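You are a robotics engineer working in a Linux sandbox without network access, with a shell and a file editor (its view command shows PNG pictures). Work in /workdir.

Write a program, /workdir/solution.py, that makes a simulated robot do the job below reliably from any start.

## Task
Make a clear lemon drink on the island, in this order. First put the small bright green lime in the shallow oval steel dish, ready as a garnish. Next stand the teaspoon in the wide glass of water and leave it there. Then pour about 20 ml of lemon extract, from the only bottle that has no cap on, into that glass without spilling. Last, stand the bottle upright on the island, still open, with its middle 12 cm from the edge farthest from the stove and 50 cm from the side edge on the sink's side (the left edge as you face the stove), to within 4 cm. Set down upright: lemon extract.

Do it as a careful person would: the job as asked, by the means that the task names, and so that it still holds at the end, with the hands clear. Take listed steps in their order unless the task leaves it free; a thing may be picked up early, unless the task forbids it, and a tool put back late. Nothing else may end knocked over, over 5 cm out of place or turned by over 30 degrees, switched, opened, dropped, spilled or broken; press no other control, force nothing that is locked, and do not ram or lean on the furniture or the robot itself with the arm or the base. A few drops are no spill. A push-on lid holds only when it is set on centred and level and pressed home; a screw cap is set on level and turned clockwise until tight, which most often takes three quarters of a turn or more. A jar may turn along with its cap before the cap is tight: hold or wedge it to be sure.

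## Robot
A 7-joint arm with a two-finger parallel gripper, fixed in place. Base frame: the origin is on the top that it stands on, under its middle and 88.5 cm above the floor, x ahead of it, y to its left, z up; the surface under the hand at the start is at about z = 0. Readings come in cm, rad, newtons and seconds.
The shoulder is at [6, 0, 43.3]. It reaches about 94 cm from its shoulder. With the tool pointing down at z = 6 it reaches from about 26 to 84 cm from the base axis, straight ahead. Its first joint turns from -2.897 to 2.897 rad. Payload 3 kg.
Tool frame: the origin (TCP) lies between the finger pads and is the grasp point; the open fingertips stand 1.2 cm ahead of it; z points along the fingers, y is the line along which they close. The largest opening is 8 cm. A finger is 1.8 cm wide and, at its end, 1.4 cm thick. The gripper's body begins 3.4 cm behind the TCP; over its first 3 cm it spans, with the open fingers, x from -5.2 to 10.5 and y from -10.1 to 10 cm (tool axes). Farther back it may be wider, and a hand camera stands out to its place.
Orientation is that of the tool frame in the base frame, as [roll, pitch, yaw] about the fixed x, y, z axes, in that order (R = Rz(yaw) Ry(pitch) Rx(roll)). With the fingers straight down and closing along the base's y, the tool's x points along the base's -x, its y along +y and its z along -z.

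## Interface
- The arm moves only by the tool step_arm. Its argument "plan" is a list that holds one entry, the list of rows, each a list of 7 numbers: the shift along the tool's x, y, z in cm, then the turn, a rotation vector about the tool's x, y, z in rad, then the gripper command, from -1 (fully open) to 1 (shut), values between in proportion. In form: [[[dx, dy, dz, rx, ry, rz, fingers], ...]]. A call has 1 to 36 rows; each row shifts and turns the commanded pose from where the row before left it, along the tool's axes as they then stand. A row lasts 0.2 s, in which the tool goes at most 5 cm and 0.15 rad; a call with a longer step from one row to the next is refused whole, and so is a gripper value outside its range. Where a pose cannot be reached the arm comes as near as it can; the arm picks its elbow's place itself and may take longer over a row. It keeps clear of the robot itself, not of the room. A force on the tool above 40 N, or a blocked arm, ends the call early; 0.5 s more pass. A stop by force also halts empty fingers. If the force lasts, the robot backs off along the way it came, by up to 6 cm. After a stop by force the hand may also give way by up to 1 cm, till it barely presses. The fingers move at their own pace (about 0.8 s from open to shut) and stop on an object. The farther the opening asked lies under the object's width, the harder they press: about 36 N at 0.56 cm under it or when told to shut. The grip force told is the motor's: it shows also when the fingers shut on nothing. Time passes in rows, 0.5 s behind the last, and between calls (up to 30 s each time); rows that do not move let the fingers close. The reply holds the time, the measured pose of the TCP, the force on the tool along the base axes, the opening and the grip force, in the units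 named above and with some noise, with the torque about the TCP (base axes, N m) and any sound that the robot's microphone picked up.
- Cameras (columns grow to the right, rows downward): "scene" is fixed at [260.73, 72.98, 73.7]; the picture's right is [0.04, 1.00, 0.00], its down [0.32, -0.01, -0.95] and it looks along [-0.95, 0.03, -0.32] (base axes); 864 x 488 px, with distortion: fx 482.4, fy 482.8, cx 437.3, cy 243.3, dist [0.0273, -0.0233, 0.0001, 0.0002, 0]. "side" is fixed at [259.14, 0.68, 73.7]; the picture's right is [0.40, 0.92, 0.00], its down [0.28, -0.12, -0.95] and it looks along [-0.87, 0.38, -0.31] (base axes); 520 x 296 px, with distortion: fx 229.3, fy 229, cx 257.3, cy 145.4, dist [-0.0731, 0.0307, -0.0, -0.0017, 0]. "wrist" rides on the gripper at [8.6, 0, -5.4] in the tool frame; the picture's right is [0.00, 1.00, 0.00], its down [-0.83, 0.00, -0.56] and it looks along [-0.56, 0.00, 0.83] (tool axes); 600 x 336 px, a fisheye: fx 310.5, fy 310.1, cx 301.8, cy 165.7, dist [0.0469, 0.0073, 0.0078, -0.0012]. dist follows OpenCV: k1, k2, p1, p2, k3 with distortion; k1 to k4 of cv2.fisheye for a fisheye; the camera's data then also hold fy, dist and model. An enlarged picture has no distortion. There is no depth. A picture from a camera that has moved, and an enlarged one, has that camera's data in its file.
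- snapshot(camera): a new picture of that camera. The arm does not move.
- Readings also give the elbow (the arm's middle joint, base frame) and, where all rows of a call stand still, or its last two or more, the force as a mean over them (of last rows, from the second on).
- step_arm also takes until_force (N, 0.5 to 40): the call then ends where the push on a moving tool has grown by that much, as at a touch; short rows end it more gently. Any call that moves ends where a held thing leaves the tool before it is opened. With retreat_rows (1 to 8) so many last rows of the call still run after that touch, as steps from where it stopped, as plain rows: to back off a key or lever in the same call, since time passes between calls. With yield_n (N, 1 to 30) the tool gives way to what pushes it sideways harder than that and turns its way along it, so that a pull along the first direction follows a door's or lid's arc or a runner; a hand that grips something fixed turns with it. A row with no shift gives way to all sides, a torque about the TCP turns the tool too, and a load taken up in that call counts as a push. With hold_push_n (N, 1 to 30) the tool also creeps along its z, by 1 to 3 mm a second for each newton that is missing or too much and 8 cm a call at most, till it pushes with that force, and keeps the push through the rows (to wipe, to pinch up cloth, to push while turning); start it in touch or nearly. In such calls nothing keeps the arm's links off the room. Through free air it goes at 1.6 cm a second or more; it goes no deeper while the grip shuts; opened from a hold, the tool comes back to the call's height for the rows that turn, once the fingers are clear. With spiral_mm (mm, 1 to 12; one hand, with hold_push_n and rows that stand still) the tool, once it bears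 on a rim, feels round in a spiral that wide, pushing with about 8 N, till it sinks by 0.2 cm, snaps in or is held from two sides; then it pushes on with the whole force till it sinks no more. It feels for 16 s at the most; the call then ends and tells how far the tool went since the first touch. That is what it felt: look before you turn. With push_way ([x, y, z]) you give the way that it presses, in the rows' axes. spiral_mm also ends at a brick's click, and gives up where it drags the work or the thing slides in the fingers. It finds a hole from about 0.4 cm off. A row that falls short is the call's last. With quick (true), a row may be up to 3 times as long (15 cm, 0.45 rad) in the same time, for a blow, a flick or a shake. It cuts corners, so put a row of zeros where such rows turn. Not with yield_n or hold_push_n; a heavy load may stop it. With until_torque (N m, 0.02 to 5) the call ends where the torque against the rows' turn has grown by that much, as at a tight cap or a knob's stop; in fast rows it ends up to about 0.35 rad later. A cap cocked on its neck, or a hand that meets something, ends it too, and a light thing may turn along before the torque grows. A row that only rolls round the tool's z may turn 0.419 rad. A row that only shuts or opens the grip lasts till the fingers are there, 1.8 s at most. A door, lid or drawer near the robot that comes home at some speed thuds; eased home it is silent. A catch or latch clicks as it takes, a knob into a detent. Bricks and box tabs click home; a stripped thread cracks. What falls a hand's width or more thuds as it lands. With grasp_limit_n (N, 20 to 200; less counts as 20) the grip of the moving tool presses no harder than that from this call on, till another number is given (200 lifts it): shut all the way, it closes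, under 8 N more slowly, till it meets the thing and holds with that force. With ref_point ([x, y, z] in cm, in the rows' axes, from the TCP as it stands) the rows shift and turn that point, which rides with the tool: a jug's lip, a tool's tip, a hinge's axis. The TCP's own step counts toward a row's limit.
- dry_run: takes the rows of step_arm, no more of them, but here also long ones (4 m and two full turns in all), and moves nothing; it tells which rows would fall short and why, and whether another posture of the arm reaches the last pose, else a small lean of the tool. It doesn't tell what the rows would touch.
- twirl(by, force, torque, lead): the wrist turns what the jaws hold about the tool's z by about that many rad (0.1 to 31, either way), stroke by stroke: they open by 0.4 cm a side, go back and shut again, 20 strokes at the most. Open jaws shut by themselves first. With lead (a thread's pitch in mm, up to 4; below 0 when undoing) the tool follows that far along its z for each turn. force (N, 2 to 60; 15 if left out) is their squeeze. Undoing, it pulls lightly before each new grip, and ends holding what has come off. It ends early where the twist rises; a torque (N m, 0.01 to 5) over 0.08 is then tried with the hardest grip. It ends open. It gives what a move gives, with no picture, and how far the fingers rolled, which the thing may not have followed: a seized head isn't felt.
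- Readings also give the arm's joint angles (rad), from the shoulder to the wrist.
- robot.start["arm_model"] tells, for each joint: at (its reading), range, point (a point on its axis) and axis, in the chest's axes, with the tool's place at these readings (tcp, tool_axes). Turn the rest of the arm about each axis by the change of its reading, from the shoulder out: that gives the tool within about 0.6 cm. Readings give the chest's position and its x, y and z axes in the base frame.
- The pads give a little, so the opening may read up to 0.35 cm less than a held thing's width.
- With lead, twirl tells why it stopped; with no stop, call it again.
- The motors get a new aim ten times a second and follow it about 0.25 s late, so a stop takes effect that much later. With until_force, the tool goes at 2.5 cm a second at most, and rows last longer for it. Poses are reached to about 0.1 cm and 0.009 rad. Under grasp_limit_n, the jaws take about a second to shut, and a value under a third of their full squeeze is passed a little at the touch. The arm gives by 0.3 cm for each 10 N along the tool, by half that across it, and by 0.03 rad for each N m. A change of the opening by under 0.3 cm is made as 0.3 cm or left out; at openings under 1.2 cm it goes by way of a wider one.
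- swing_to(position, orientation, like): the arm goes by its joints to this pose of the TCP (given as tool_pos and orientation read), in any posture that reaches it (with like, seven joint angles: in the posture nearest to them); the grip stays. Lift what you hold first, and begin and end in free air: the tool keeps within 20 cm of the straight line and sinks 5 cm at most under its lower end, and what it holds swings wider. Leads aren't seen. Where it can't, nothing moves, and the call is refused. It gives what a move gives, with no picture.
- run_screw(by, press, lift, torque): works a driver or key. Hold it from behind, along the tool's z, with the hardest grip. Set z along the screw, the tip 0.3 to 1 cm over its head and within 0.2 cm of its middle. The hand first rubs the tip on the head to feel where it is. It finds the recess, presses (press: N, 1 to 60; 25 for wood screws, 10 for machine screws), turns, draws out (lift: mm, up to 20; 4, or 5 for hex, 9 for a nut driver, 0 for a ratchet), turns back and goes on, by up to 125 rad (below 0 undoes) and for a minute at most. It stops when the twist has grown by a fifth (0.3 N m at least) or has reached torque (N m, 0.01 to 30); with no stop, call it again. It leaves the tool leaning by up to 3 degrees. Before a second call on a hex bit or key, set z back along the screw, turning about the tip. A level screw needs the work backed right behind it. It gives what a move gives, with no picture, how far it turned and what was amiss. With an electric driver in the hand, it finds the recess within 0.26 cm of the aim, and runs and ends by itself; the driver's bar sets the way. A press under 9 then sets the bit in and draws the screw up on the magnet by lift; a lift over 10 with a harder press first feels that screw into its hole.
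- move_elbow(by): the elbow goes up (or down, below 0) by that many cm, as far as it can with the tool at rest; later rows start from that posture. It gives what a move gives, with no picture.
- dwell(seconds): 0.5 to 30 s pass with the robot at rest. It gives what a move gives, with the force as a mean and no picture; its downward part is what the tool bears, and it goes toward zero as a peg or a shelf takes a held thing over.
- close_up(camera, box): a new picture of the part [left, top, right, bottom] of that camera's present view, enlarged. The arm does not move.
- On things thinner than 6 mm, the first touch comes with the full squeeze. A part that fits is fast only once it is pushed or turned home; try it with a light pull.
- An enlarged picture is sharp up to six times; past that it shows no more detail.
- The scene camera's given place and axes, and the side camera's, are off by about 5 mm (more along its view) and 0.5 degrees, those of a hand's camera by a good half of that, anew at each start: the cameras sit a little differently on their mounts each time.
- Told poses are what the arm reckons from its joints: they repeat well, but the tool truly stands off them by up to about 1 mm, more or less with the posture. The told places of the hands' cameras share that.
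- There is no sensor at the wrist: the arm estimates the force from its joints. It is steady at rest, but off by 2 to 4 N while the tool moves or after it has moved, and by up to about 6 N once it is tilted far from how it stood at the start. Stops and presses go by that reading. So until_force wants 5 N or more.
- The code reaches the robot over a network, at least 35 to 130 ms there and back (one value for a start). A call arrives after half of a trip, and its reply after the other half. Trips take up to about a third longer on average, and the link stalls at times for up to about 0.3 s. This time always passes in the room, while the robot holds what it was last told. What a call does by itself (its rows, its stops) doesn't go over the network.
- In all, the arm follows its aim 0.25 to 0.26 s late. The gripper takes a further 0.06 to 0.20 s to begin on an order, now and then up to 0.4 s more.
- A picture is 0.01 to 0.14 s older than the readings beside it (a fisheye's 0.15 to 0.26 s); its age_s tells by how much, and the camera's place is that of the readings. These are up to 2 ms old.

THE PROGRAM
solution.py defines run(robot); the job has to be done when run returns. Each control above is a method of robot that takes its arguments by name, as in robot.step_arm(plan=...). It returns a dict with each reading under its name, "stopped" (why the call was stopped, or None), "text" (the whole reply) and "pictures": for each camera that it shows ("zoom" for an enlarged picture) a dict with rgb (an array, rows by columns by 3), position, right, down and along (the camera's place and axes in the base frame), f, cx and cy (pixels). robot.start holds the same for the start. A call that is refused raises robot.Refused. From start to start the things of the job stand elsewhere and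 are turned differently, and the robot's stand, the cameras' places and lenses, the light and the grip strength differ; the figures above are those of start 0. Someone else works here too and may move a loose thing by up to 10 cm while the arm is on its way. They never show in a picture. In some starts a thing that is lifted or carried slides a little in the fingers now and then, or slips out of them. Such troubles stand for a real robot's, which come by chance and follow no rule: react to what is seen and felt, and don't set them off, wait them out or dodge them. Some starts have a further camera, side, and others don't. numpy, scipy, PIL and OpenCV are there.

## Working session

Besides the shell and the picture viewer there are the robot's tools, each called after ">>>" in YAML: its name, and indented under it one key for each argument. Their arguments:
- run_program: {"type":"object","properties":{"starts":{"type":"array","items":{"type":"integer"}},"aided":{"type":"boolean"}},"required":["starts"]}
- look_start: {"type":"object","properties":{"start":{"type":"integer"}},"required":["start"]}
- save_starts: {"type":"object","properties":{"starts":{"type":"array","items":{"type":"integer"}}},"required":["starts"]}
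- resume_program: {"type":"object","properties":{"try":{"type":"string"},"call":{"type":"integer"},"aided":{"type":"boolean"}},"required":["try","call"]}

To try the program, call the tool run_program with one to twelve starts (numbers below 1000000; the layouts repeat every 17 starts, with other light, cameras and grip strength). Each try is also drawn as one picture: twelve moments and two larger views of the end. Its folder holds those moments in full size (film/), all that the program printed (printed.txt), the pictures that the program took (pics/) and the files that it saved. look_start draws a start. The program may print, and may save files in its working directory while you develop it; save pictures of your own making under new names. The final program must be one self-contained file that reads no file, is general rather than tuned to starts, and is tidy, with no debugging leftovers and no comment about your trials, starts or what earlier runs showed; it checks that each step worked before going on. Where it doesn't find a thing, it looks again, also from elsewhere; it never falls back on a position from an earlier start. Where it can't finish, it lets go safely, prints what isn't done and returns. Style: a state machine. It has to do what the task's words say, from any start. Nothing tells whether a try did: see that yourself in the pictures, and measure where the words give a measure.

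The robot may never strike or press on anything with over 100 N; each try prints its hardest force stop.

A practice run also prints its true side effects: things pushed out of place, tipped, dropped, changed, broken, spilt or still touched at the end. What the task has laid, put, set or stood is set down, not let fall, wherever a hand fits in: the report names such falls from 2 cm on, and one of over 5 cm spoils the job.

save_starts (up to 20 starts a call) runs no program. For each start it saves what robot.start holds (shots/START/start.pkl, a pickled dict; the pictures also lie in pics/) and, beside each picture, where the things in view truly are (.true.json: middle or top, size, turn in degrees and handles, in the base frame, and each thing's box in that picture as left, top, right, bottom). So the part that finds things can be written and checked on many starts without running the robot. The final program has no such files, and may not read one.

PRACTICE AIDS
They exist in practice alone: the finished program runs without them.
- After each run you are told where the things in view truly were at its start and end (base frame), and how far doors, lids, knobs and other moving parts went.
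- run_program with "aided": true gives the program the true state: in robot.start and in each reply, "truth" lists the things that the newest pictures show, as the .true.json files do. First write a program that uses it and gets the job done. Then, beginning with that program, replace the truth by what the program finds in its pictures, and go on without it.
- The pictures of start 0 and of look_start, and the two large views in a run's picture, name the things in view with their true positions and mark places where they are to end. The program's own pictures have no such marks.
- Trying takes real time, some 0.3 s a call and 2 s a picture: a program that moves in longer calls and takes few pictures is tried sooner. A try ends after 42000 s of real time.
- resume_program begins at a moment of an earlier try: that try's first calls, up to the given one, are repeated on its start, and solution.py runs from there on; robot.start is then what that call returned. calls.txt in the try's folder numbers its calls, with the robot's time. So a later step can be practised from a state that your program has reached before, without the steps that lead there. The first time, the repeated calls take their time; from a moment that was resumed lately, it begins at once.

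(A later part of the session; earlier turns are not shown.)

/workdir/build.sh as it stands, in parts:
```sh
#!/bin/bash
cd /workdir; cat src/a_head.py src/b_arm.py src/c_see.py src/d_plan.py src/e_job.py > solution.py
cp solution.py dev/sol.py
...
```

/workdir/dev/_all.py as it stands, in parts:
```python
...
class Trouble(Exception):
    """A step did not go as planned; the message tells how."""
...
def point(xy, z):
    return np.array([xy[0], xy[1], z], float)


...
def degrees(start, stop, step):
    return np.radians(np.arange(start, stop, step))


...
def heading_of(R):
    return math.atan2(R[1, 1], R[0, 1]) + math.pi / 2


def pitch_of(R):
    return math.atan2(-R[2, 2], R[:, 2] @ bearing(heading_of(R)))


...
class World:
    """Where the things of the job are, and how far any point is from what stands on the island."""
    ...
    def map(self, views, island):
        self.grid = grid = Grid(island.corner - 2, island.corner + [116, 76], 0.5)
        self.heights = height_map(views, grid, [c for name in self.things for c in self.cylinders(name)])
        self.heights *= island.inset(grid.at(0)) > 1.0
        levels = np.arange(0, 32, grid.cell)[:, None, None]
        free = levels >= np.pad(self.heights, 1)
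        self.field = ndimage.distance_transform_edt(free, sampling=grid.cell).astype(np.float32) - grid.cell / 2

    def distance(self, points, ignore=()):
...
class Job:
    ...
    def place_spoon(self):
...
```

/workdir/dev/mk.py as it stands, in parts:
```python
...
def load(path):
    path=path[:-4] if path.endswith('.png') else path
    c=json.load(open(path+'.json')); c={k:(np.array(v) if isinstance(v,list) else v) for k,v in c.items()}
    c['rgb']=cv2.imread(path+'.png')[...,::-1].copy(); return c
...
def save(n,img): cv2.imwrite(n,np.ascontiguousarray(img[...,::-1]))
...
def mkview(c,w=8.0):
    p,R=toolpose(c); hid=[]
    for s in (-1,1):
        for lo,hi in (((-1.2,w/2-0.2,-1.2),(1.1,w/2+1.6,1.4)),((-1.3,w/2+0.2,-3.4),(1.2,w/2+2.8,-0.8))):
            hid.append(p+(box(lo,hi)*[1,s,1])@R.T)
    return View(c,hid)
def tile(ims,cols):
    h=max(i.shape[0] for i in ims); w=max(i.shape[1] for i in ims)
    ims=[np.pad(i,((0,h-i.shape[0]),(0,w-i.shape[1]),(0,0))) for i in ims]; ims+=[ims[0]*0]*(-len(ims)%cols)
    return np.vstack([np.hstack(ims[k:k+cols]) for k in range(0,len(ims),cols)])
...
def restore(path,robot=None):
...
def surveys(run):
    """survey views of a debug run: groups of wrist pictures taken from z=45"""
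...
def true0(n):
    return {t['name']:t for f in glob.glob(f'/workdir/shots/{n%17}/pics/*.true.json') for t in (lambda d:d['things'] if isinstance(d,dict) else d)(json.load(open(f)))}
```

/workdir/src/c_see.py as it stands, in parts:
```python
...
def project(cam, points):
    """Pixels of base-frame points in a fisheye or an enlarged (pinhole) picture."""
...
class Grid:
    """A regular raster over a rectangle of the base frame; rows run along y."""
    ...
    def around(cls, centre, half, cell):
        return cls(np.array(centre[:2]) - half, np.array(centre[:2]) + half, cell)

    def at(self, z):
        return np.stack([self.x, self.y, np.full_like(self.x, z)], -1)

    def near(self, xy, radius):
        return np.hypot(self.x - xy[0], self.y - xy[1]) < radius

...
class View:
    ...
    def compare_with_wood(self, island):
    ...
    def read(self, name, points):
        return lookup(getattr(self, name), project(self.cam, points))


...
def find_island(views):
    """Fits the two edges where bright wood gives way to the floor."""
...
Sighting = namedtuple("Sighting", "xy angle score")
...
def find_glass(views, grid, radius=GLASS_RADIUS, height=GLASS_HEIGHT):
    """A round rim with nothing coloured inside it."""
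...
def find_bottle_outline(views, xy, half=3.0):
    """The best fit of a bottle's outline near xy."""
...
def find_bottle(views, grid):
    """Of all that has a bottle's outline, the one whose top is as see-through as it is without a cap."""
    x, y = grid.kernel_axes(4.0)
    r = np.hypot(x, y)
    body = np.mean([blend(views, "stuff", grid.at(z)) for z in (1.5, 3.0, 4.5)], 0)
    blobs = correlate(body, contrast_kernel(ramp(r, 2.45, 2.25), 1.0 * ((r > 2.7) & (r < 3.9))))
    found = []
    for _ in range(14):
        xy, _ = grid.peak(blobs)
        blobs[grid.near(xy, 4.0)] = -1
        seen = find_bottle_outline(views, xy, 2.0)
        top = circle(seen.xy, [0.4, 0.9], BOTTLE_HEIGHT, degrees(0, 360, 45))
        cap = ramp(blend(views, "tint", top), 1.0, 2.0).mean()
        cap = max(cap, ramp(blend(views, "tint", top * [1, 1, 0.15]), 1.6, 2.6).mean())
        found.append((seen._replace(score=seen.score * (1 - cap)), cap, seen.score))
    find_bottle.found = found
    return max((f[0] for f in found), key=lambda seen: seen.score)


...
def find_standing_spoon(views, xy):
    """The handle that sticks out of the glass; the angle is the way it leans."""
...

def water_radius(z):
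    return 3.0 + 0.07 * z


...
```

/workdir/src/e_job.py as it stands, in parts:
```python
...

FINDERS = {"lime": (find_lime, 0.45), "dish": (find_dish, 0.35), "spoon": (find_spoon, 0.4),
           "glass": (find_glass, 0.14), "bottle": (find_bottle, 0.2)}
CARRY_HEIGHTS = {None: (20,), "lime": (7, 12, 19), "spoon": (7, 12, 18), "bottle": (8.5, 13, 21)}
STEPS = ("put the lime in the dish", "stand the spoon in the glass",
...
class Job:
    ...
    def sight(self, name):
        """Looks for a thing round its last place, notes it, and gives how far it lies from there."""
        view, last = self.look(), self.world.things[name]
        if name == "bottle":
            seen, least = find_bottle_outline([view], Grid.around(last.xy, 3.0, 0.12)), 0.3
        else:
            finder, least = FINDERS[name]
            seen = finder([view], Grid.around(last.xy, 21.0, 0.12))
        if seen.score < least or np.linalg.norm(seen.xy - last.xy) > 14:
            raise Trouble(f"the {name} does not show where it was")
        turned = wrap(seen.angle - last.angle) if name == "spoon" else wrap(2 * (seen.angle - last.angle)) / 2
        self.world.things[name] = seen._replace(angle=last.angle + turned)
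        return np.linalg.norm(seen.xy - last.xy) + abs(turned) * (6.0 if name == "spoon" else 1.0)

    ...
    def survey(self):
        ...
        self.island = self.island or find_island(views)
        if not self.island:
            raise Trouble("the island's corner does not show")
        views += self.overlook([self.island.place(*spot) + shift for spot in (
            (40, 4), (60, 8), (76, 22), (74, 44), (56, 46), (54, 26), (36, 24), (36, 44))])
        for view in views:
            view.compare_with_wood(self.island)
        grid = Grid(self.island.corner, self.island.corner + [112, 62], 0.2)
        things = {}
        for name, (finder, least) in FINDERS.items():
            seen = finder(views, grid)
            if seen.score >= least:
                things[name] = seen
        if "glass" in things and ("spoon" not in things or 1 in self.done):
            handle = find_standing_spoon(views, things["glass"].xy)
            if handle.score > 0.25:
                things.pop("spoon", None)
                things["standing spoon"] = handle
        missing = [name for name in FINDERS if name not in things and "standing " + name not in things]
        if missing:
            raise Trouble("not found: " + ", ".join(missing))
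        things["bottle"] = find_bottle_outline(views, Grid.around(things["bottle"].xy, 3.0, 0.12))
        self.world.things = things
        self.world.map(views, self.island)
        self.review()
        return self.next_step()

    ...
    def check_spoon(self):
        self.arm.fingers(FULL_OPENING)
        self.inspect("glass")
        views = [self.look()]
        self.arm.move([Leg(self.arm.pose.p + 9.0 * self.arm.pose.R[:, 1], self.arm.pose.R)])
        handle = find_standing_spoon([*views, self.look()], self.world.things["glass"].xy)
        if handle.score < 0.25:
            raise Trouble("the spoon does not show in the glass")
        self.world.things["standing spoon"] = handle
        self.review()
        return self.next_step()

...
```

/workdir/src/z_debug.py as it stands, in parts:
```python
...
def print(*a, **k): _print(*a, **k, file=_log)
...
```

```bash
cd /workdir && cat src/z_debug.py dev/mk.py lg.sh
```

```text
# ================= development only
import pickle, time, traceback
np.set_printoptions(precision=2, suppress=True, linewidth=170)
_log = open('log.txt', 'w', buffering=1); _print = print
def print(*a, **k): _print(*a, **k, file=_log)
_N = {'lime': 'lime', 'steel spoon rest': 'dish', 'teaspoon': 'spoon', 'tasting glass': 'glass', 'lemon extract bottle': 'bottle'}
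PEEK = True
class Spy:
    def __init__(s, r):
        s.r = r; s.start = r.start; s.Refused = r.Refused; s.T = {}; s.n = 0; s.clock = 0; s.job = None; s.e = 9; s.dt = 0; s.see(r.start)
    def see(s, rep, quiet=False):
        s.clock = rep.get('clock', s.clock)
        if not rep.get('pictures'): return
        for t in rep.get('truth', []):
            if 'centre' not in t: continue
            n = _N.get(t['name'], t['name'])
            if n in ('avocado', 'orange', 'tomato', 'lemon'): n += str(np.round(np.array(t['centre'][:2]) / 3))
            old = s.T.get(n); s.T[n] = t
            held = s.job and s.job.arm.load and s.job.arm.load.name == n
            if held:
                p, R, _ = s.job.arm.pose
                L = s.job.arm.load; c = (np.array(t['centre']) - p) @ R; e = (c - L.p) @ L.R - [0, 0, {'lime': 2.3, 'spoon': 0.7, 'bottle': 5.35}[n]]
                tl = math.degrees(math.acos(min(1, (R @ L.R)[2, 2])))
                if np.linalg.norm(e - s.e) > 0.25 or abs(t['tilt'] - tl - s.dt) > 2: print(f"      [held #{s.n} t={s.clock} {n} off (own axes) {e} tilt {t['tilt']} vs {tl:.0f} open {s.job.arm.opening}]"); s.e = e; s.dt = t['tilt'] - tl
                if 'wrist' in rep['pictures']: pickle.dump(dict(cam=rep['pictures']['wrist'], pose=(p, R), load=tuple(L), truth=t, opening=s.job.arm.opening), open(f'held_{s.n:03d}_{n}.pkl', 'wb'))
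            elif old and np.linalg.norm(np.subtract(old['centre'], t['centre'])) > 0.25:
                print(f"      [TRUTH t={s.clock} {n}: {old['centre']} -> {t['centre']} yaw {t['yaw']} tilt {t['tilt']}]")
    def __getattr__(s, name):
        f = getattr(s.r, name)
        def call(**kw):
            s.n += 1
            rep = f(**kw); s.see(rep, quiet=False)
            if PEEK and name == 'step_arm' and s.job.arm.load and rep['opening'] > 0.2 and len(kw['plan'][0]) > 3: s.job.arm.note(rep); s.r.dwell(seconds=0.5); s.n += 1; s.snapshot(camera='wrist')
            if rep.get('stopped') and 'as was asked' not in rep['stopped']: print(f"      [call {s.n} {name} stopped: {rep['stopped'][:90]} at {rep['tool_pos']} F {rep['ft_force']}]")
            for l in rep['text'].split('\n'):
                if 'sound' in l or 'heard' in l or 'microphone' in l: print('      [', l, ']')
            if name == 'dry_run' and 'every row is in reach' not in rep['text']: print('      [dry]', rep['text'][:300].replace('\n', ' | '))
            return rep
        return call
    def zoom(s, P, half):
        c = s.start['pictures'].get('scene') if s.start.get('pictures') else None
        if c is None: c = s.start.setdefault('pictures', {})['scene'] = s.snapshot(camera='scene')['pictures']['scene']
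        d = np.asarray(P) - c['position']; z = d @ c['along']; u = c['cx'] + c['f'] * (d @ c['right']) / z; v = c['cy'] + c['f'] * (d @ c['down']) / z; h = half * c['f'] / z
        H, W = c['rgb'].shape[:2]
        try: return s.close_up(camera='scene', box=[int(max(0, u - h)), int(max(0, v - h)), int(min(W, u + h)), int(min(H, v + h))])['pictures']['zoom']
        except s.Refused: return None
def _wrap(cls, name, after=None, before=None):
    f = getattr(cls, name)
    def g(self, *a, **k):
        if before: before(self, *a, **k)
        t = time.process_time(); r = f(self, *a, **k)
        if after: after(self, r, time.process_time() - t, *a, **k)
        return r
    setattr(cls, name, g)
def _err(job, n):
    t = job.robot.T.get(n); x = job.world.things[n]
    o = f"{n} {x.xy} a{math.degrees(x.angle):.0f} s{x.score:.2f}"
    if t: o += f" err {x.xy - t['centre'][:2]} {(math.degrees(x.angle) - t['yaw'] + 90) % 180 - 90 if x.angle else 0:.0f}"
    return o
def _state(n):
    def before(job):
        print(f"== {n} call {job.robot.n} t={job.robot.clock}")
        try: pickle.dump(dict(world=job.world, island=job.island, load=job.arm.load and tuple(job.arm.load), done=job.done, joints=job.arm.joints, pose=tuple(job.arm.pose), opening=job.arm.opening, grip=job.arm.grip) | dict(world=None, island=job.island and vars(job.island), things={k: tuple(v) for k, v in job.world.things.items()}, heights=getattr(job.world, 'heights', None)), open(f'state_{job.robot.n:03d}_{n}.pkl', 'wb'))
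        except Exception as e: print('nopickle', e)
    _wrap(Job, n, before=before)
for _n in ('survey pick_lime place_lime check_lime pick_spoon place_spoon check_spoon pick_bottle pour place_bottle check_bottle set_aside clear_hand').split(): _state(_n)
_wrap(Job, 'survey', after=lambda job, r, t: print('   corner', job.island.corner, f'cpu {t:.0f}', '\n   ' + '\n   '.join(_err(job, n) for n in job.world.things)))
_wrap(Job, 'sight', after=lambda job, r, t, n: print(f'   sight #{job.robot.n}', _err(job, n), f'shift {r:.2f}'))
_wrap(Job, 'check_spoon', after=lambda job, r, t: print('   ', _err(job, 'standing spoon'), job.robot.T.get('spoon')))
_wrap(Job, 'shut', after=lambda job, r, t, *a: print('   gripped', job.arm.load.width, job.arm.load.p))
def _ranked(pl, r, t, options, **k):
    if not r: print('   plan: none', len(options)); return
    p = r[0]; e = p.legs[2]
    print(f"   plan of {len(options)} cpu {t:.1f}: cost {p.cost:.2f} gap {p.gap:.1f} head {math.degrees(wrap(heading_of(e.R))):.0f} pitch {math.degrees(pitch_of(e.R)):.0f} z {p.legs[1].p[2]:.0f} twist {math.degrees(sum(l.twist for l in p.legs)):.0f} legs {len(p.legs)} detail {np.degrees(p.detail) if p.detail is not None else ''}")
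_wrap(Planner, 'rank', after=_ranked)
_wrap(Arm, 'feel', after=lambda arm, r, t, leg, f: print(f'   feel short {r:.2f} at {arm.pose.p}'))
def run(robot):
    spy = Spy(robot); job = spy.job = Job(spy)
    job.run()
    print('END', spy.n, spy.clock, sorted(job.done)); _print('END', sorted(job.done), {k: v for k, v in job.visits.items() if v > 1})
import sys,glob,pickle,time,json,os
sys.path.insert(0,'/workdir/dev')
src=''.join(open(f'/workdir/src/{n}.py').read() for n in ('a_head','b_arm','c_see','d_plan','e_job') if os.path.exists(f'/workdir/src/{n}.py'))
open('/workdir/dev/_all.py','w').write(src)
from _all import *
import _all
D=math.radians
np.set_printoptions(precision=2,suppress=True,linewidth=170)
def load(path):
    path=path[:-4] if path.endswith('.png') else path
    c=json.load(open(path+'.json')); c={k:(np.array(v) if isinstance(v,list) else v) for k,v in c.items()}
    c['rgb']=cv2.imread(path+'.png')[...,::-1].copy(); return c
def draw(img,c,P,col=(255,0,255),s=1):
    for u in ((project(c,P)+0.5)*s-0.5).reshape(-1,2):
        if 0<=u[0]<img.shape[1]-1 and 0<=u[1]<img.shape[0]-1: img[int(round(u[1])),int(round(u[0]))]=col
def save(n,img): cv2.imwrite(n,np.ascontiguousarray(img[...,::-1]))
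def toolpose(c):
    al,dn,rt=c['along'],c['down'],c['right']
    x=-0.56*al-0.83*dn; z=0.83*al-0.56*dn; R=np.column_stack([x,rt,z]); return c['position']-R@[8.6,0,-5.4],R
def mkview(c,w=8.0):
    p,R=toolpose(c); hid=[]
    for s in (-1,1):
        for lo,hi in (((-1.2,w/2-0.2,-1.2),(1.1,w/2+1.6,1.4)),((-1.3,w/2+0.2,-3.4),(1.2,w/2+2.8,-0.8))):
            hid.append(p+(box(lo,hi)*[1,s,1])@R.T)
    return View(c,hid)
def tile(ims,cols):
    h=max(i.shape[0] for i in ims); w=max(i.shape[1] for i in ims)
    ims=[np.pad(i,((0,h-i.shape[0]),(0,w-i.shape[1]),(0,0))) for i in ims]; ims+=[ims[0]*0]*(-len(ims)%cols)
    return np.vstack([np.hstack(ims[k:k+cols]) for k in range(0,len(ims),cols)])
class Fake:
    Refused=KeyError
    def __init__(s,n=0): s.start=pickle.load(open(f'/workdir/shots/{n}/start.pkl','rb'))
    def dry_run(s,**k): return {'text':'every row is in reach'}
def restore(path,robot=None):
    S=pickle.load(open(path,'rb')); j=Job(robot or Fake(int(path.split('start')[1].split('/')[0])%17))
    j.island=Island((0,0),0); vars(j.island).update(S['island']); w=j.world
    w.things={k:Sighting(*v) for k,v in S['things'].items()}; j.done=S['done']
    w.grid=Grid(j.island.corner-2,j.island.corner+[116,76],0.5); w.heights=S['heights']
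    w.field=ndimage.distance_transform_edt(np.arange(0,32,0.5)[:,None,None]>=np.pad(w.heights,1),sampling=0.5).astype(np.float32)-0.25
    if robot is None: j.arm.joints=S['joints']; j.arm.pose=Leg(*S['pose']); j.arm.opening=S['opening']
    j.arm.grip=S['grip']
    if S['load']: j.arm.load=Load(*S['load'])
    return j
def surveys(run):
    """survey views of a debug run: groups of wrist pictures taken from z=45"""
    out=[];cur=[]
    for f in sorted(glob.glob(run+'/pics/*wrist.json'))[1:]:
        if abs(json.load(open(f))['position'][2]-45)<0.4:
            cur.append(f[:-5])
            if len(cur)==12: out.append(cur); cur=[]
        else: cur=[]
    return out
def true0(n):
    return {t['name']:t for f in glob.glob(f'/workdir/shots/{n%17}/pics/*.true.json') for t in (lambda d:d['things'] if isinstance(d,dict) else d)(json.load(open(f)))}
#!/bin/bash
# lg.sh N [grep pattern]: logs of run number N
for d in /workdir/runs/$(printf %03d $1)_start*; do echo "#### $d"; grep -E "${2:-.}" $d/log.txt | cut -c1-${W:-170}; done
```

```bash
cd /workdir && cat t11.py t10.py tab.py; ./lg.sh 9 | head -150; ls runs shots
```

```text
import sys; sys.path.insert(0,'dev')
from mk import *
def sets():
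    for r in sys.argv[1:]:
        if r=='old':
            for f in sorted(glob.glob('runs/00[45]_*/log.pkl'))[:5]:
                L=pickle.load(open(f,'rb')); yield int(f.split('start')[1].split('/')[0]),[L[f's{i}'] for i in range(8)]
        else:
            for d in glob.glob(f'runs/{r}_*'):
                for g in surveys(d)[::2]: yield int(d.split('start')[1]),[load(f) for f in g]
print([t for n in range(17) for k,t in true0(n).items() if 'measur' in k][:1])
for f in glob.glob('runs/005_*/log.pkl')[:3]:
    print([t for c in pickle.load(open(f,'rb')).values() for t in c['truth'] if 'measur' in t['name']][:1])
for s,C in sets():
    V=[mkview(c) for c in C]; isl=find_island(V[:4])
    for v in V: v.compare_with_wood(isl)
    g=Grid(isl.corner,isl.corner+[112,62],0.2); b=np.array(true0(s)['lemon extract bottle']['centre'][:2])
    gl=find_glass(V,g); li=find_lime(V,g); di=find_dish(V,g)
    g.free&=~(g.near(gl.xy,5.5)|g.near(li.xy,4.5)|g.near(di.xy,5))
    r=find_bottle(V,g)
    F=find_bottle.found; k=[i for i,f in enumerate(F) if np.linalg.norm(f[0].xy-b)<1.2]
    oth=sorted([f for f in F if np.linalg.norm(f[0].xy-b)>1.2],key=lambda f:-f[0].score)[:1]
    g.free&=~g.near(r.xy,4.5); sp=find_spoon(V,g); st=find_standing_spoon(V,gl.xy)
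    o=f"{s} bottle {r.score:.2f} rank {k} oth {oth[0][0].score:.2f} | spoon {sp.xy} {sp.score:.2f} standing {st.score:.2f} | cup"
    c=find_glass(V,g,2.25,5.6); o+=f" {c.xy-isl.corner} {c.score:.2f}"; g.free&=~g.near(c.xy,4);c=find_glass(V,g,2.25,5.6); o+=f" {c.xy-isl.corner} {c.score:.2f}"
    print(o)
import sys; sys.path.insert(0,'dev')
from mk import *
ims=[]
for f in sys.argv[1:]:
    j=restore(f); w=j.world
    im=cv2.resize(cv2.applyColorMap((w.heights*20).astype(np.uint8),cv2.COLORMAP_TURBO)[...,::-1].copy(),None,fx=3,fy=3,interpolation=0)
    for n in w.things:
        for x,y,r,t in w.cylinders(n): cv2.circle(im,(int((x-w.grid.low[0])*6),int((y-w.grid.low[1])*6)),int(r*6),(255,255,255),1)
    ims.append(im[::-1][60:])
save('v/m.png',tile(ims,2))
import pickle, json, glob, numpy as np, sys
S=[int(a) for a in sys.argv[1:]] or range(17)
for s in S:
    d=pickle.load(open(f'shots/{s}/start.pkl','rb'))
    print('=====',s,d['tool_pos'],d['orientation'],d['joint angles'],list(d['pictures']), d['pictures']['scene']['position'], d['pictures']['scene']['f'], d['pictures']['wrist']['f'],d['pictures']['wrist']['rgb'].shape)
    seen={}
    for f in glob.glob(f'shots/{s}/pics/*.true.json'):
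        for t in json.load(open(f))['things']:
            seen[(t['name'],tuple(t.get('centre',t.get('top'))))]=t
    for (n,c),t in sorted(seen.items()):
        if n in('avocado','two-tier wire stand','glass'): continue
        print('   ',n,c,t['size'],t['yaw'],t.get('handles',''))
#### /workdir/runs/009_start13
== survey call 0 t=0.0
   corner [-12.2 -76.4] cpu 7 
   lime [ 15.8 -61. ] a90 s0.87 err [ 0.  -0.3] -6
   dish [ 54.6 -65.4] a130 s0.74 err [ 0.1 -0.3] 2
   spoon [ 79.  -32.8] a330 s0.86 err [ 0.2 -0.3] 2
   glass [ 29.4 -67.4] a0 s0.39 err [ 0.  -0.2] 0
   bottle [ 28.8  -66.24] a0 s0.13 err [21.1   6.46] 0
== pick_lime call 37 t=39.1
   plan of 64 cpu 0.1: cost 0.60 gap 3.0 head -90 pitch 75 z 11 twist 0 legs 3 detail [180.  75.]
   sight #42 lime [ 16.16 -60.52] a90 s0.90 err [0.36 0.18] -6 shift 0.60
   sight #45 lime [ 16.16 -60.4 ] a90 s0.89 err [0.36 0.3 ] -6 shift 0.12
   feel short 0.14 at [ 16.1  -60.5    2.83]
      [held #51 t=64.7 lime off (own axes) [ 0.24 -0.04  0.1 ] tilt 2 vs 0 open 4.4]
   gripped 4.4 [-0.84 -0.    2.71]
== place_lime call 51 t=64.7
   plan of 1188 cpu 0.4: cost 3.97 gap 1.9 head -80 pitch 50 z 15 twist 10 legs 3 detail 280.0
   sight #57 dish [ 54.84 -65.28] a130 s0.77 err [ 0.34 -0.18] 2 shift 0.27
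   plan of 1320 cpu 0.3: cost 1.34 gap 3.1 head -60 pitch 63 z 7 twist 20 legs 3 detail 
      [held #64 t=79.7 lime off (own axes) [ 0.22 -0.    0.04] tilt 10 vs 12 open 4.4]
   feel short 0.81 at [ 54.89 -65.31   3.25]
== check_lime call 66 t=83.9
   plan of 124 cpu 0.3: cost 0.43 gap 6.2 head -60 pitch 62 z 24 twist -0 legs 3 detail 300.0
      [TRUTH t=89.2 lime: [55.0, -65.5, 2.8] -> [55.1, -65.9, 2.7] yaw 127.0 tilt 0]
   sight #71 dish [ 54.84 -64.92] a130 s0.55 err [0.34 0.18] 2 shift 0.36
   sight #73 lime [ 55.32 -65.64] a120 s0.90 err [0.22 0.26] -7 shift 1.12
== pick_spoon call 73 t=90.7
   plan of 6 cpu 0.0: cost 1.74 gap 2.2 head -30 pitch 76 z 8 twist 0 legs 3 detail [76.]
   sight #79 spoon [ 78.88 -32.08] a329 s0.87 err [0.08 0.42] 1 shift 0.83
   sight #82 spoon [ 78.88 -31.96] a329 s0.74 err [0.08 0.54] 1 shift 0.12
   feel short 0.44 at [ 76.24 -30.38   1.42]
      [held #90 t=109.7 spoon off (own axes) [ 0.22 -0.06  0.05] tilt 5 vs 0 open 0.68]
   gripped 0.68 [ 2.58 -0.    2.23]
== place_spoon call 90 t=109.7
   plan of 2376 cpu 0.3: cost 4.79 gap 3.2 head -100 pitch 50 z 19 twist -69 legs 3 detail 260.0
      [held #94 t=116.1 spoon off (own axes) [ 0.23 -0.08 -0.  ] tilt 26 vs 26 open 0.68]
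   sight #96 glass [ 29.64 -67.28] a0 s0.63 err [ 0.24 -0.08] 0 shift 0.27
   plan of 192 cpu 0.3: cost 0.64 gap 1.7 head -89 pitch 63 z 11 twist 0 legs 6 detail [255. 301.]
   plan: none 864
place_spoon: no clear way to reach the glass
== place_spoon call 96 t=118.3
   plan of 2232 cpu 0.2: cost 2.21 gap 8.3 head -100 pitch 50 z 19 twist -0 legs 3 detail 260.0
   sight #100 glass [ 29.64 -67.28] a0 s0.63 err [ 0.24 -0.08] 0 shift 0.00
   plan of 192 cpu 0.3: cost 0.64 gap 1.7 head -89 pitch 63 z 11 twist 0 legs 6 detail [255. 301.]
   plan: none 868
place_spoon: no clear way to reach the glass
== place_spoon call 100 t=122.9
   plan of 2232 cpu 0.2: cost 2.20 gap 8.4 head -100 pitch 50 z 19 twist 0 legs 3 detail 260.0
   sight #104 glass [ 29.64 -67.28] a0 s0.64 err [ 0.24 -0.08] 0 shift 0.00
   plan of 192 cpu 0.2: cost 0.64 gap 1.7 head -89 pitch 63 z 11 twist 0 legs 6 detail [255. 301.]
   plan: none 868
place_spoon: no clear way to reach the glass
== set_aside call 104 t=127.7
   plan of 6864 cpu 0.3: cost 1.05 gap 1.6 head -45 pitch 76 z 7 twist 55 legs 5 detail [ 4519.49 -1831.17]
      [held #108 t=134.8 spoon off (own axes) [ 0.22 -0.02  0.01] tilt 5 vs 0 open 0.68]
   feel short 0.79 at [ 76.76 -29.86   1.52]
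== survey call 113 t=146.4
   corner [-12.2 -76.4] cpu 6 
   lime [ 55.2 -66.4] a135 s0.83 err [ 0.1 -0.5] 8
   dish [ 54.6 -65.6] a130 s0.62 err [ 0.1 -0.5] 2
   spoon [ 79.  -32.4] a316 s0.84 err [ 0.  -0.3] 2
   glass [ 29.4 -67.4] a0 s0.38 err [ 0.  -0.2] 0
   bottle [ 82.12 -35.84] a0 s0.07 err [74.42 36.86] 0
== pick_spoon call 151 t=182.9
   plan of 6 cpu 0.0: cost 107.27 gap -0.0 head -44 pitch 58 z 9 twist 0 legs 3 detail [58.]
   sight #156 spoon [ 79.36 -31.92] a314 s0.88 err [0.36 0.18] 0 shift 0.81
   sight #159 spoon [ 79.24 -31.8 ] a315 s0.85 err [0.24 0.3 ] 1 shift 0.27
      [call 161 step_arm stopped: stopped in row 4: the arm was blocked (forearm on something outside); the commanded pose i at [77.38, -29.49, 2.25] F [-0.1, -1.5, 1.3]]
   feel short 1.31 at [ 77.38 -29.49   2.25]
pick_spoon: the hand met something on its way to the spoon
== clear_hand call 161 t=202.1
== survey call 163 t=204.0
      [TRUTH t=228.3 avocado[19. -6.]: [57.7, -19.4, 6.0] -> [57.9, -19.4, 5.8] yaw 0.0 tilt 3]
   corner [-12.2 -76.4] cpu 6 
   lime [ 55.2 -66.4] a135 s0.82 err [ 0.1 -0.5] 8
   dish [ 54.6 -65.6] a130 s0.62 err [ 0.1 -0.5] 2
   spoon [ 79.  -32.4] a316 s0.84 err [ 0.  -0.3] 2
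   glass [ 29.4 -67.4] a0 s0.39 err [ 0.  -0.2] 0
   bottle [ 28.96 -66.12] a0 s0.13 err [21.26  6.58] 0
== pick_spoon call 201 t=244.9
   plan of 6 cpu 0.0: cost 1.30 gap 2.2 head -44 pitch 76 z 8 twist 0 legs 3 detail [76.]
   sight #206 spoon [ 79.36 -31.92] a314 s0.90 err [0.36 0.18] 0 shift 0.81
   sight #209 spoon [ 79.   -31.56] a314 s0.80 err [-0.    0.54] 0 shift 0.51
   feel short 0.43 at [ 76.94 -29.37   1.41]
      [held #217 t=270.4 spoon off (own axes) [ 0.38 -0.08  0.04] tilt 1 vs 0 open 0.7]
   gripped 0.7 [ 2.58 -0.    2.2 ]
== place_spoon call 217 t=270.4
   plan of 2376 cpu 0.3: cost 4.73 gap 3.4 head -100 pitch 50 z 19 twist -54 legs 3 detail 260.0
   sight #223 glass [ 29.64 -67.28] a0 s0.63 err [ 0.24 -0.08] 0 shift 0.27
   plan of 192 cpu 0.3: cost 0.64 gap 1.7 head -89 pitch 63 z 11 twist 0 legs 6 detail [255. 301.]
   plan: none 864
place_spoon: no clear way to reach the glass
== set_aside call 223 t=279.0
   plan of 6864 cpu 0.4: cost 1.03 gap 1.6 head -45 pitch 76 z 7 twist 55 legs 5 detail [ 4526.37 -1808.25]
   feel short 0.80 at [ 76.99 -29.49   1.52]
== survey call 232 t=297.6
   corner [-12.2 -76.4] cpu 9 
   lime [ 55.2 -66.4] a135 s0.82 err [ 0.1 -0.5] 8
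   dish [ 54.6 -65.6] a130 s0.62 err [ 0.1 -0.5] 2
   spoon [ 79.4 -32.2] a317 s0.87 err [ 0.1 -0.3] 2
   glass [ 29.4 -67.4] a0 s0.39 err [ 0.  -0.2] 0
   bottle [ 82.84 -35.52] a0 s0.05 err [75.14 37.18] 0
== pick_spoon call 270 t=334.2
   plan of 6 cpu 0.0: cost 97.71 gap 0.1 head -43 pitch 58 z 9 twist 0 legs 3 detail [58.]
   sight #275 spoon [ 79.64 -31.6 ] a315 s0.88 err [0.34 0.3 ] 0 shift 0.86
   sight #278 spoon [ 79.52 -31.6 ] a315 s0.85 err [0.22 0.3 ] 0 shift 0.12
   feel short 0.97 at [ 77.53 -29.24   1.94]
      [held #286 t=362.0 spoon off (own axes) [ 0.12 -0.07  0.08] tilt 3 vs 1 open 0.68]
   gripped 0.68 [1.72 0.   3.17]
== place_spoon call 286 t=362.0
   plan: none 2376
place_spoon: no clear way to look at the glass
== set_aside call 286 t=362.0
   plan: none 6552
set_aside: no clear way to set it aside
== set_aside call 286 t=362.0
   plan: none 6552
set_aside: no clear way to set it aside
== set_aside call 286 t=362.0
   plan: none 6552
set_aside: no clear way to set it aside
== set_aside call 286 t=362.0
   plan: none 6552
set_aside: no clear way to set it aside
== set_aside call 286 t=362.0
   plan: none 6552
set_aside: no clear way to set it aside
   plan: none 6552
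giving up: no clear way to set it aside
not done: stand the spoon in the glass
not done: pour the extract
not done: stand the bottle in its place
END 286 362.0 [0]
#### /workdir/runs/009_start8
== survey call 0 t=0.0
   corner [-12.82 -70.49] cpu 7 
   lime [ 15.38 -26.89] a135 s0.84 err [-0.12  0.51] -1
   dish [ 56.98 -52.09] a0 s0.74 err [-0.42  0.31] 0
   spoon [ 49.18 -38.69] a112 s0.80 err [-0.52  0.51] -1
   glass [ 26.38 -53.49] a0 s0.38 err [-0.52  0.41] 0
   bottle [ -0.58 -50.81] a0 s0.16 err [-0.28  0.39] 0
== pick_lime call 37 t=38.8
   plan of 64 cpu 0.1: cost 1.32 gap 1.6 head 135 pitch 60 z 10 twist 0 legs 3 detail [ 0. 60.]
   sight #42 lime [ 15.62 -27.25] a135 s0.89 err [0.12 0.15] -1 shift 0.43
   sight #45 lime [ 15.74 -27.25] a135 s0.90 err [0.24 0.15] -1 shift 0.12
   feel short 0.09 at [ 15.77 -27.33   2.92]
      [held #51 t=63.2 lime off (own axes) [ 0.08 -0.07  0.04] tilt 3 vs 0 open 4.39]
   gripped 4.39 [-1.41  0.    2.54]
== place_lime call 51 t=63.2
   plan of 1176 cpu 0.3: cost 4.89 gap 1.8 head 0 pitch 50 z 15 twist -135 legs 3 detail 0.0
runs:
002_start8
003_start8
004_start0
004_start1
004_start2
004_start3
004_start4
004_start5
005_start10
005_start12
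005_start13
005_start14
005_start15
005_start7
005_start8
006_start13
007_start8
008_start8
009_start13
009_start8

shots:
0
1
10
11
12
13
14
15
16
2
3
4
5
6
7
8
9
```

View /workdir/start0/pics/000_scene.png

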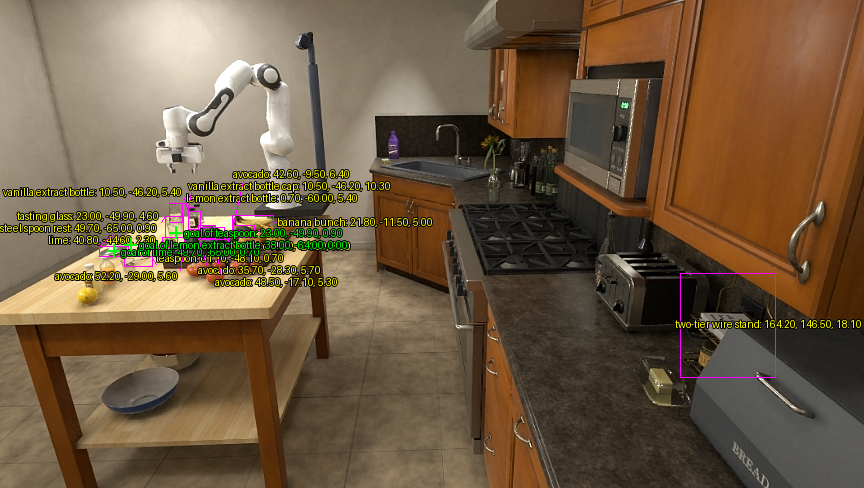

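```bash
cd /workdir && cat > t12.py <<'E'
import sys; sys.path.insert(0,'dev')
from mk import *
for s in range(17):
    T=true0(s); o=f"{s:2d}"
    for k,n in (('lime','L'),('steel spoon rest','D'),('teaspoon','S'),('tasting glass','G'),('lemon extract bottle','B'),('vanilla extract bottle','V')):
        t=T.get(k); o+= f" {n}({t['centre'][0]:.0f},{t['centre'][1]:.0f}"+(f",{t['yaw']:.0f})" if n in 'SD' else ')') if t else f' {n}?'
    print(o, [k[:6] for k in T if k not in ('lime','steel spoon rest','teaspoon','tasting glass','lemon extract bottle','vanilla extract bottle','avocado','two-tier wire stand')][:0])
E
python3 t12.py; python3 t10.py runs/009_start13/state_096*.pkl runs/009_start8/state_037*.pkl; ls runs/009_start13/state* | head -30
```

```text
 0 L(41,-45) D(50,-65,-180) S(61,-48,-18) G(23,-50) B(1,-60) V(10,-46) []
 1 L(41,-44) D(71,-53,96) S(51,-45,-113) G(14,-46) B(1,-61) V(10,-36) []
 2 L(32,-46) D(76,-49,28) S(47,-20,-158) G(26,-38) B(1,-40) V? []
 3 L(12,-44) D(70,-55,43) S(62,-30,-41) G(12,-61) B(1,-58) V(10,-36) []
 4 L(18,-32) D(74,-53,-118) S(47,-36,0) G(19,-58) B(2,-46) V(10,-36) []
 5 L(18,-17) D(81,-40,42) S(47,-37,-173) G(17,-42) B(6,-50) V(10,-26) []
 6 L(37,-50) D(75,-45,-132) S(48,-28,-129) G(18,-40) B(3,-47) V(10,-26) []
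 7 L(32,-52) D(53,-62,131) S(52,-47,-157) G(24,-68) B(7,-65) V(10,-46) []
 8 L(16,-27) D(57,-52,0) S(50,-39,113) G(27,-54) B(-0,-51) V? []
 9 L(28,-38) D(62,-58,94) S(44,-57,99) G(28,-68) B(4,-72) V? []
10 L(21,-28) D(59,-53,66) S(46,-44,-105) G(26,-57) B(6,-67) V(10,-46) []
11 L(43,-38) D(63,-54,10) S(56,-39,72) G(19,-46) B(6,-51) V(10,-41) []
12 L(21,-23) D(72,-51,-171) S(68,-35,167) G(26,-45) B(8,-42) V(10,-26) []
13 L(16,-61) D(54,-65,128) S(79,-32,-32) G(29,-67) B(8,-73) V? []
14 L(32,-47) D(68,-56,99) S(50,-43,-58) G(28,-58) B(1,-66) V? []
15 L(31,-40) D(45,-44,-133) S(81,-26,33) G(27,-53) B(4,-53) V? []
16 L(32,-49) D(76,-45,113) S(52,-23,-175) G(15,-41) B(2,-50) V(10,-26) []
runs/009_start13/state_000_survey.pkl
runs/009_start13/state_037_pick_lime.pkl
runs/009_start13/state_051_place_lime.pkl
runs/009_start13/state_066_check_lime.pkl
runs/009_start13/state_073_pick_spoon.pkl
runs/009_start13/state_090_place_spoon.pkl
runs/009_start13/state_096_place_spoon.pkl
runs/009_start13/state_100_place_spoon.pkl
runs/009_start13/state_104_set_aside.pkl
runs/009_start13/state_113_survey.pkl
runs/009_start13/state_151_pick_spoon.pkl
runs/009_start13/state_161_clear_hand.pkl
runs/009_start13/state_163_survey.pkl
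runs/009_start13/state_201_pick_spoon.pkl
runs/009_start13/state_217_place_spoon.pkl
runs/009_start13/state_223_set_aside.pkl
runs/009_start13/state_232_survey.pkl
runs/009_start13/state_270_pick_spoon.pkl
runs/009_start13/state_286_place_spoon.pkl
runs/009_start13/state_286_set_aside.pkl
```

View /workdir/v/m.png

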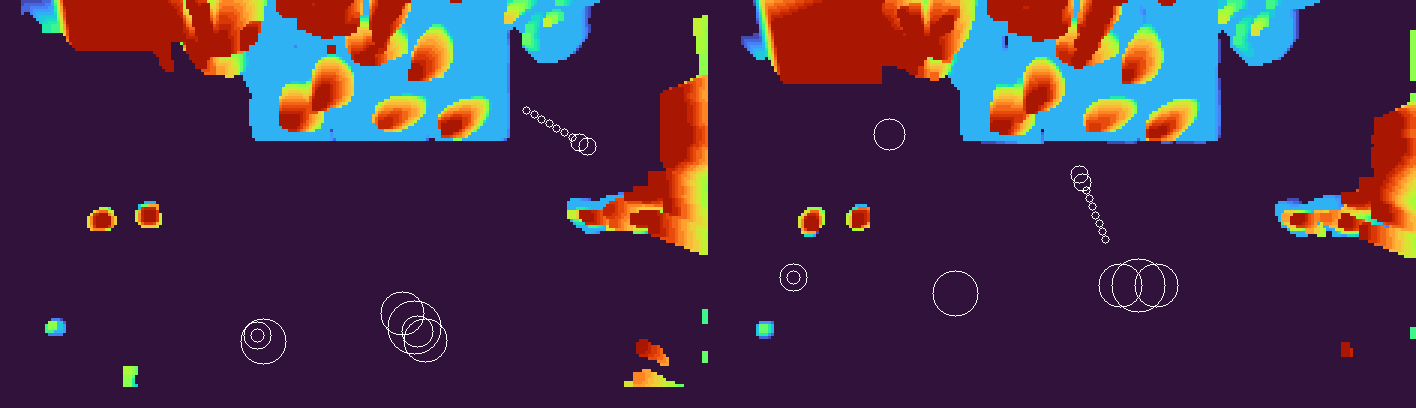

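```bash
cd /workdir && sed -n 14,200p runs/009_start8/log.txt | cut -c1-190 | grep -v "^   \(lime\|dish\|glass\|bottle\|corner\)"; cat > t13.py <<'E'
import sys; sys.path.insert(0,'dev')
from mk import *
j=restore('runs/009_start13/state_096_place_spoon.pkl')
j.world.things['bottle']=Sighting(np.array([7.7,-72.7]),0,1)
j.inspect=lambda *a:0
j.arm.move=lambda legs,p: print([ (l.p,round(math.degrees(heading_of(l.R))),round(math.degrees(pitch_of(l.R)))) for l in legs]) or sys.exit()
j.place_spoon()
E
python3 t13.py
```

```text
   gripped 4.39 [-1.41  0.    2.54]
== place_lime call 51 t=63.2
   plan of 1176 cpu 0.3: cost 4.89 gap 1.8 head 0 pitch 50 z 15 twist -135 legs 3 detail 0.0
   sight #57 dish [ 57.82 -52.81] a0 s0.73 err [ 0.42 -0.41] 0 shift 1.11
   plan of 1260 cpu 0.3: cost 0.67 gap 2.9 head 0 pitch 60 z 7 twist -0 legs 3 detail 
      [held #61 t=76.0 lime off (own axes) [-0.02 -0.01 -0.14] tilt 8 vs 0 open 4.33]
   feel short 1.04 at [ 57.77 -52.91   3.54]
== check_lime call 66 t=84.3
   plan of 124 cpu 0.3: cost 0.42 gap 6.5 head 0 pitch 62 z 24 twist -0 legs 3 detail 0.0
      [TRUTH t=89.0 lime: [57.8, -52.9, 2.8] -> [57.8, -52.5, 2.7] yaw 177.0 tilt 0]
   sight #71 dish [ 57.46 -52.57] a0 s0.52 err [-0.04 -0.07] 0 shift 0.43
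   sight #73 lime [ 57.82 -52.93] a165 s0.89 err [ 0.02 -0.43] -12 shift 0.64
== pick_spoon call 73 t=90.5
   plan of 6 cpu 0.0: cost 0.68 gap 2.8 head 112 pitch 70 z 9 twist 0 legs 3 detail [70.]
   sight #79 spoon [ 49.78 -38.81] a112 s0.89 err [0.08 0.39] -1 shift 0.61
   sight #82 spoon [ 49.66 -38.57] a113 s0.80 err [-0.04  0.63] 0 shift 0.37
   feel short 0.46 at [ 50.9  -41.52   1.49]
      [call 88 step_arm stopped: stopped in row 5: the held thing left the tool; the commanded pose is now the measured one at [50.91, -41.55, 5.62] F [-0.7, 1.7, -1.8]]
pick_spoon: the spoon slipped out of the fingers
== clear_hand call 88 t=113.0
== survey call 90 t=115.2
      [TRUTH t=122.0 spoon: [49.7, -39.2, 0.7] -> [50.2, -39.9, 0.7] yaw 112.0 tilt 0]
   spoon [ 49.78 -39.49] a112 s0.79 err [-0.42  0.41] 0
== pick_spoon call 128 t=157.1
   plan of 6 cpu 0.0: cost 1.01 gap 2.8 head 112 pitch 76 z 8 twist 0 legs 3 detail [76.]
   sight #133 spoon [ 50.14 -39.25] a112 s0.88 err [-0.06  0.65] 0 shift 0.43
   sight #136 spoon [ 50.38 -39.61] a112 s0.75 err [0.18 0.29] 0 shift 0.43
   feel short 0.46 at [ 51.47 -42.39   1.44]
      [held #144 t=182.4 spoon off (own axes) [-0.17  0.07 -0.02] tilt 2 vs 0 open 0.65]
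   gripped 0.65 [2.55 0.   2.22]
== place_spoon call 144 t=182.4
   plan of 2283 cpu 0.3: cost 2.96 gap 3.6 head 120 pitch 50 z 19 twist 8 legs 3 detail 119.99999999999999
      [call 146 step_arm stopped: stopped in row 5: the held thing left the tool; the commanded pose is now the measured one at [45.22, -47.1, 11.89] F [-1.6, 1.5, -1.7]]
place_spoon: the spoon slipped out of the fingers
== clear_hand call 146 t=185.5
== survey call 148 t=187.9
      [TRUTH t=194.4 spoon: [50.4, -39.8, 4.7] -> [48.6, -44.9, 0.7] yaw 98.0 tilt 18]
   spoon [ 48.18 -44.69] a98 s0.70 err [-0.42  0.21] 0
== pick_spoon call 186 t=226.2
   plan of 6 cpu 0.0: cost 7.56 gap 0.5 head 98 pitch 76 z 8 twist 0 legs 3 detail [76.]
   sight #191 spoon [ 48.78 -44.69] a97 s0.77 err [0.18 0.21] -1 shift 0.70
   sight #194 spoon [ 48.9  -45.29] a98 s0.69 err [ 0.3  -0.39] 0 shift 0.72
   feel short 0.47 at [ 49.27 -48.31   1.45]
      [held #202 t=252.2 spoon off (own axes) [ 0.39  0.07 -0.01] tilt 18 vs 0 open 0.65]
   gripped 0.65 [2.59 0.   2.19]
== place_spoon call 202 t=252.2
   plan of 2232 cpu 0.3: cost 3.82 gap 1.5 head 120 pitch 50 z 19 twist 22 legs 3 detail 119.99999999999999
      [held #206 t=256.2 spoon off (own axes) [0.33 0.02 0.01] tilt 31 vs 26 open 0.65]
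   sight #208 glass [ 26.74 -53.61] a0 s0.60 err [-0.16  0.29] 0 shift 0.38
   plan of 192 cpu 0.3: cost 0.64 gap 1.7 head -119 pitch 63 z 11 twist 0 legs 6 detail [225. 271.]
   plan of 854 cpu 1.1: cost 6.24 gap 1.0 head 61 pitch 146 z 21 twist -59 legs 5 detail 240.99999999999997
place_spoon: the spoon slipped out of the fingers
== clear_hand call 213 t=274.4
== survey call 215 t=276.8
      [TRUTH t=285.7 spoon: [26.2, -54.7, 17.8] -> [25.8, -55.0, 6.7] yaw 73.0 tilt 58]
   spoon [-5.82 -9.69] a187 s0.57 err [-31.62  45.31] -66
== pick_spoon call 253 t=316.6
   plan: none 6
pick_spoon: no clear way to take the spoon
== clear_hand call 254 t=326.5
== survey call 254 t=326.5
   spoon [77.18 -9.49] a355 s0.57 err [51.38 45.51] -78
== pick_spoon call 291 t=361.1
   plan: none 6
pick_spoon: no clear way to take the spoon
== clear_hand call 292 t=369.5
== survey call 292 t=369.5
   spoon [-5.42 -9.69] a187 s0.57 err [-31.22  45.31] -66
== pick_spoon call 329 t=407.0
   plan: none 6
pick_spoon: no clear way to take the spoon
== clear_hand call 330 t=415.8
== survey call 330 t=415.8
   spoon [-5.82 -9.69] a187 s0.57 err [-31.62  45.31] -66
== pick_spoon call 367 t=455.2
   plan: none 6
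pick_spoon: no clear way to take the spoon
== clear_hand call 368 t=463.7
not done: stand the spoon in the glass
not done: pour the extract
not done: stand the bottle in its place
END 368 463.7 [0]
[(array([ 38.16, -63.34,  21.53]), 260, 50), (array([ 29.86, -67.49,  21.53]), 136, 154), (array([ 29.86, -67.49,  21.53]), 136, 154)]
```

```bash
cd /workdir && python3 - <<'E'
import re
def sub(f,a,b):
    s=open(f).read(); assert s.count(a)==1,(f,a,s.count(a)); open(f,'w').write(s.replace(a,b))
sub('src/c_see.py','''        found.append((seen._replace(score=seen.score * (1 - cap)), cap, seen.score))
    find_bottle.found = found
    return max((f[0] for f in found), key=lambda seen: seen.score)''','''        found.append(seen._replace(score=seen.score * (1 - cap)))
    return max(found, key=lambda seen: seen.score)''')
sub('src/e_job.py','find_bottle_outline([view], Grid.around(last.xy, 3.0, 0.12)), 0.3','find_bottle_outline([view], last.xy), 0.3')
sub('src/e_job.py','''        things = {}
        for name, (finder, least) in FINDERS.items():
            seen = finder(views, grid)
            if seen.score >= least:
                things[name] = seen
        if "glass" in things and ("spoon" not in things or 1 in self.done):
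            handle = find_standing_spoon(views, things["glass"].xy)
            if handle.score > 0.25:
                things.pop("spoon", None)
                things["standing spoon"] = handle
        missing = [name for name in FINDERS if name not in things and "standing " + name not in things]
        if missing:
            raise Trouble("not found: " + ", ".join(missing))
        things["bottle"] = find_bottle_outline(views, Grid.around(things["bottle"].xy, 3.0, 0.12))
        self.world.things = things
''','''        self.world.things = find_things(views, grid)
''')
sub('src/e_job.py','''FINDERS = {"lime": (find_lime, 0.45), "dish": (find_dish, 0.35), "spoon": (find_spoon, 0.4),
           "glass": (find_glass, 0.14), "bottle": (find_bottle, 0.2)}
''','')
sub('src/e_job.py','if handle.score < 0.25:','if handle.score < HANDLE_SHOWS:')
sub('src/c_see.py','''def water_radius(z):''','''# Each thing's finder, and the least score at which it counts as seen.
FINDERS = {"lime": (find_lime, 0.45), "dish": (find_dish, 0.35), "spoon": (find_spoon, 0.4),
           "glass": (find_glass, 0.14), "bottle": (find_bottle, 0.28)}
HANDLE_SHOWS = 0.42


def find_things(views, grid):
    """All five things. The harder ones are sought only where the easier ones are not."""
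    things = {}

    def seek(name):
        finder, least = FINDERS[name]
        things[name] = finder(views, grid)
        if things[name].score < least:
            raise Trouble(f"the {name} does not show")

    for names in (("lime", "dish", "glass"), ("bottle",)):
        for name in names:
            seek(name)
        for name in names:
            grid.free &= ~grid.near(things[name].xy, 5.0)
    handle = find_standing_spoon(views, things["glass"].xy)
    if handle.score > HANDLE_SHOWS:
        things["standing spoon"] = handle
    else:
        seek("spoon")
    return things


def water_radius(z):''')
E
cat > t14.py <<'E'
import sys; sys.path.insert(0,'dev')
from mk import *
def sets():
    for r in sys.argv[1:]:
        if r=='old':
            for f in sorted(glob.glob('runs/00[45]_*/log.pkl')):
                L=pickle.load(open(f,'rb')); yield int(f.split('start')[1].split('/')[0]),[L[f's{i}'] for i in range(8)]
        else:
            for d in glob.glob(f'runs/{r}_*'):
                for g in surveys(d)[:1]: yield int(d.split('start')[1]),[load(f) for f in g]
ims=[]
for s,C in sets():
    V=[mkview(c) for c in C]; isl=find_island(V[:4])
    for v in V: v.compare_with_wood(isl)
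    g=Grid(isl.corner,isl.corner+[112,62],0.2)
    w=World(); w.things=find_things(V,g); w.map(V,isl)
    g=Grid(isl.corner,isl.corner+[112,62],0.2)
    g.free=w.distance(g.at(4.5))>0.5
    o=str(s)
    for _ in range(3):
        c=find_glass(V,g,2.25,5.6); o+=f" {c.xy-isl.corner} {c.score:.2f}"; g.free&=~g.near(c.xy,4)
    print(o)
    P=point(isl.corner+[85.5,31],3)
    for c in C:
        u=project(c,P)
        if 50<u[0]<550 and 50<u[1]<286 and len(ims)<12: ims.append(cv2.resize(c['rgb'][int(u[1])-50:int(u[1])+50,int(u[0])-50:int(u[0])+50],None,fx=2,fy=2))
save('v/m.png',tile(ims,6))
E
python3 t14.py 009 008
```

```text
13 [85.8 30.8] 0.27 [95.  60.2] 0.22 [45.8 61.8] 0.18
8 [85.8 30.4] 0.27 [ 2.6 50.4] 0.16 [13.  32.6] 0.16
8 [85.8 30.4] 0.28 [13.  32.6] 0.17 [ 2.4 50.4] 0.16
```

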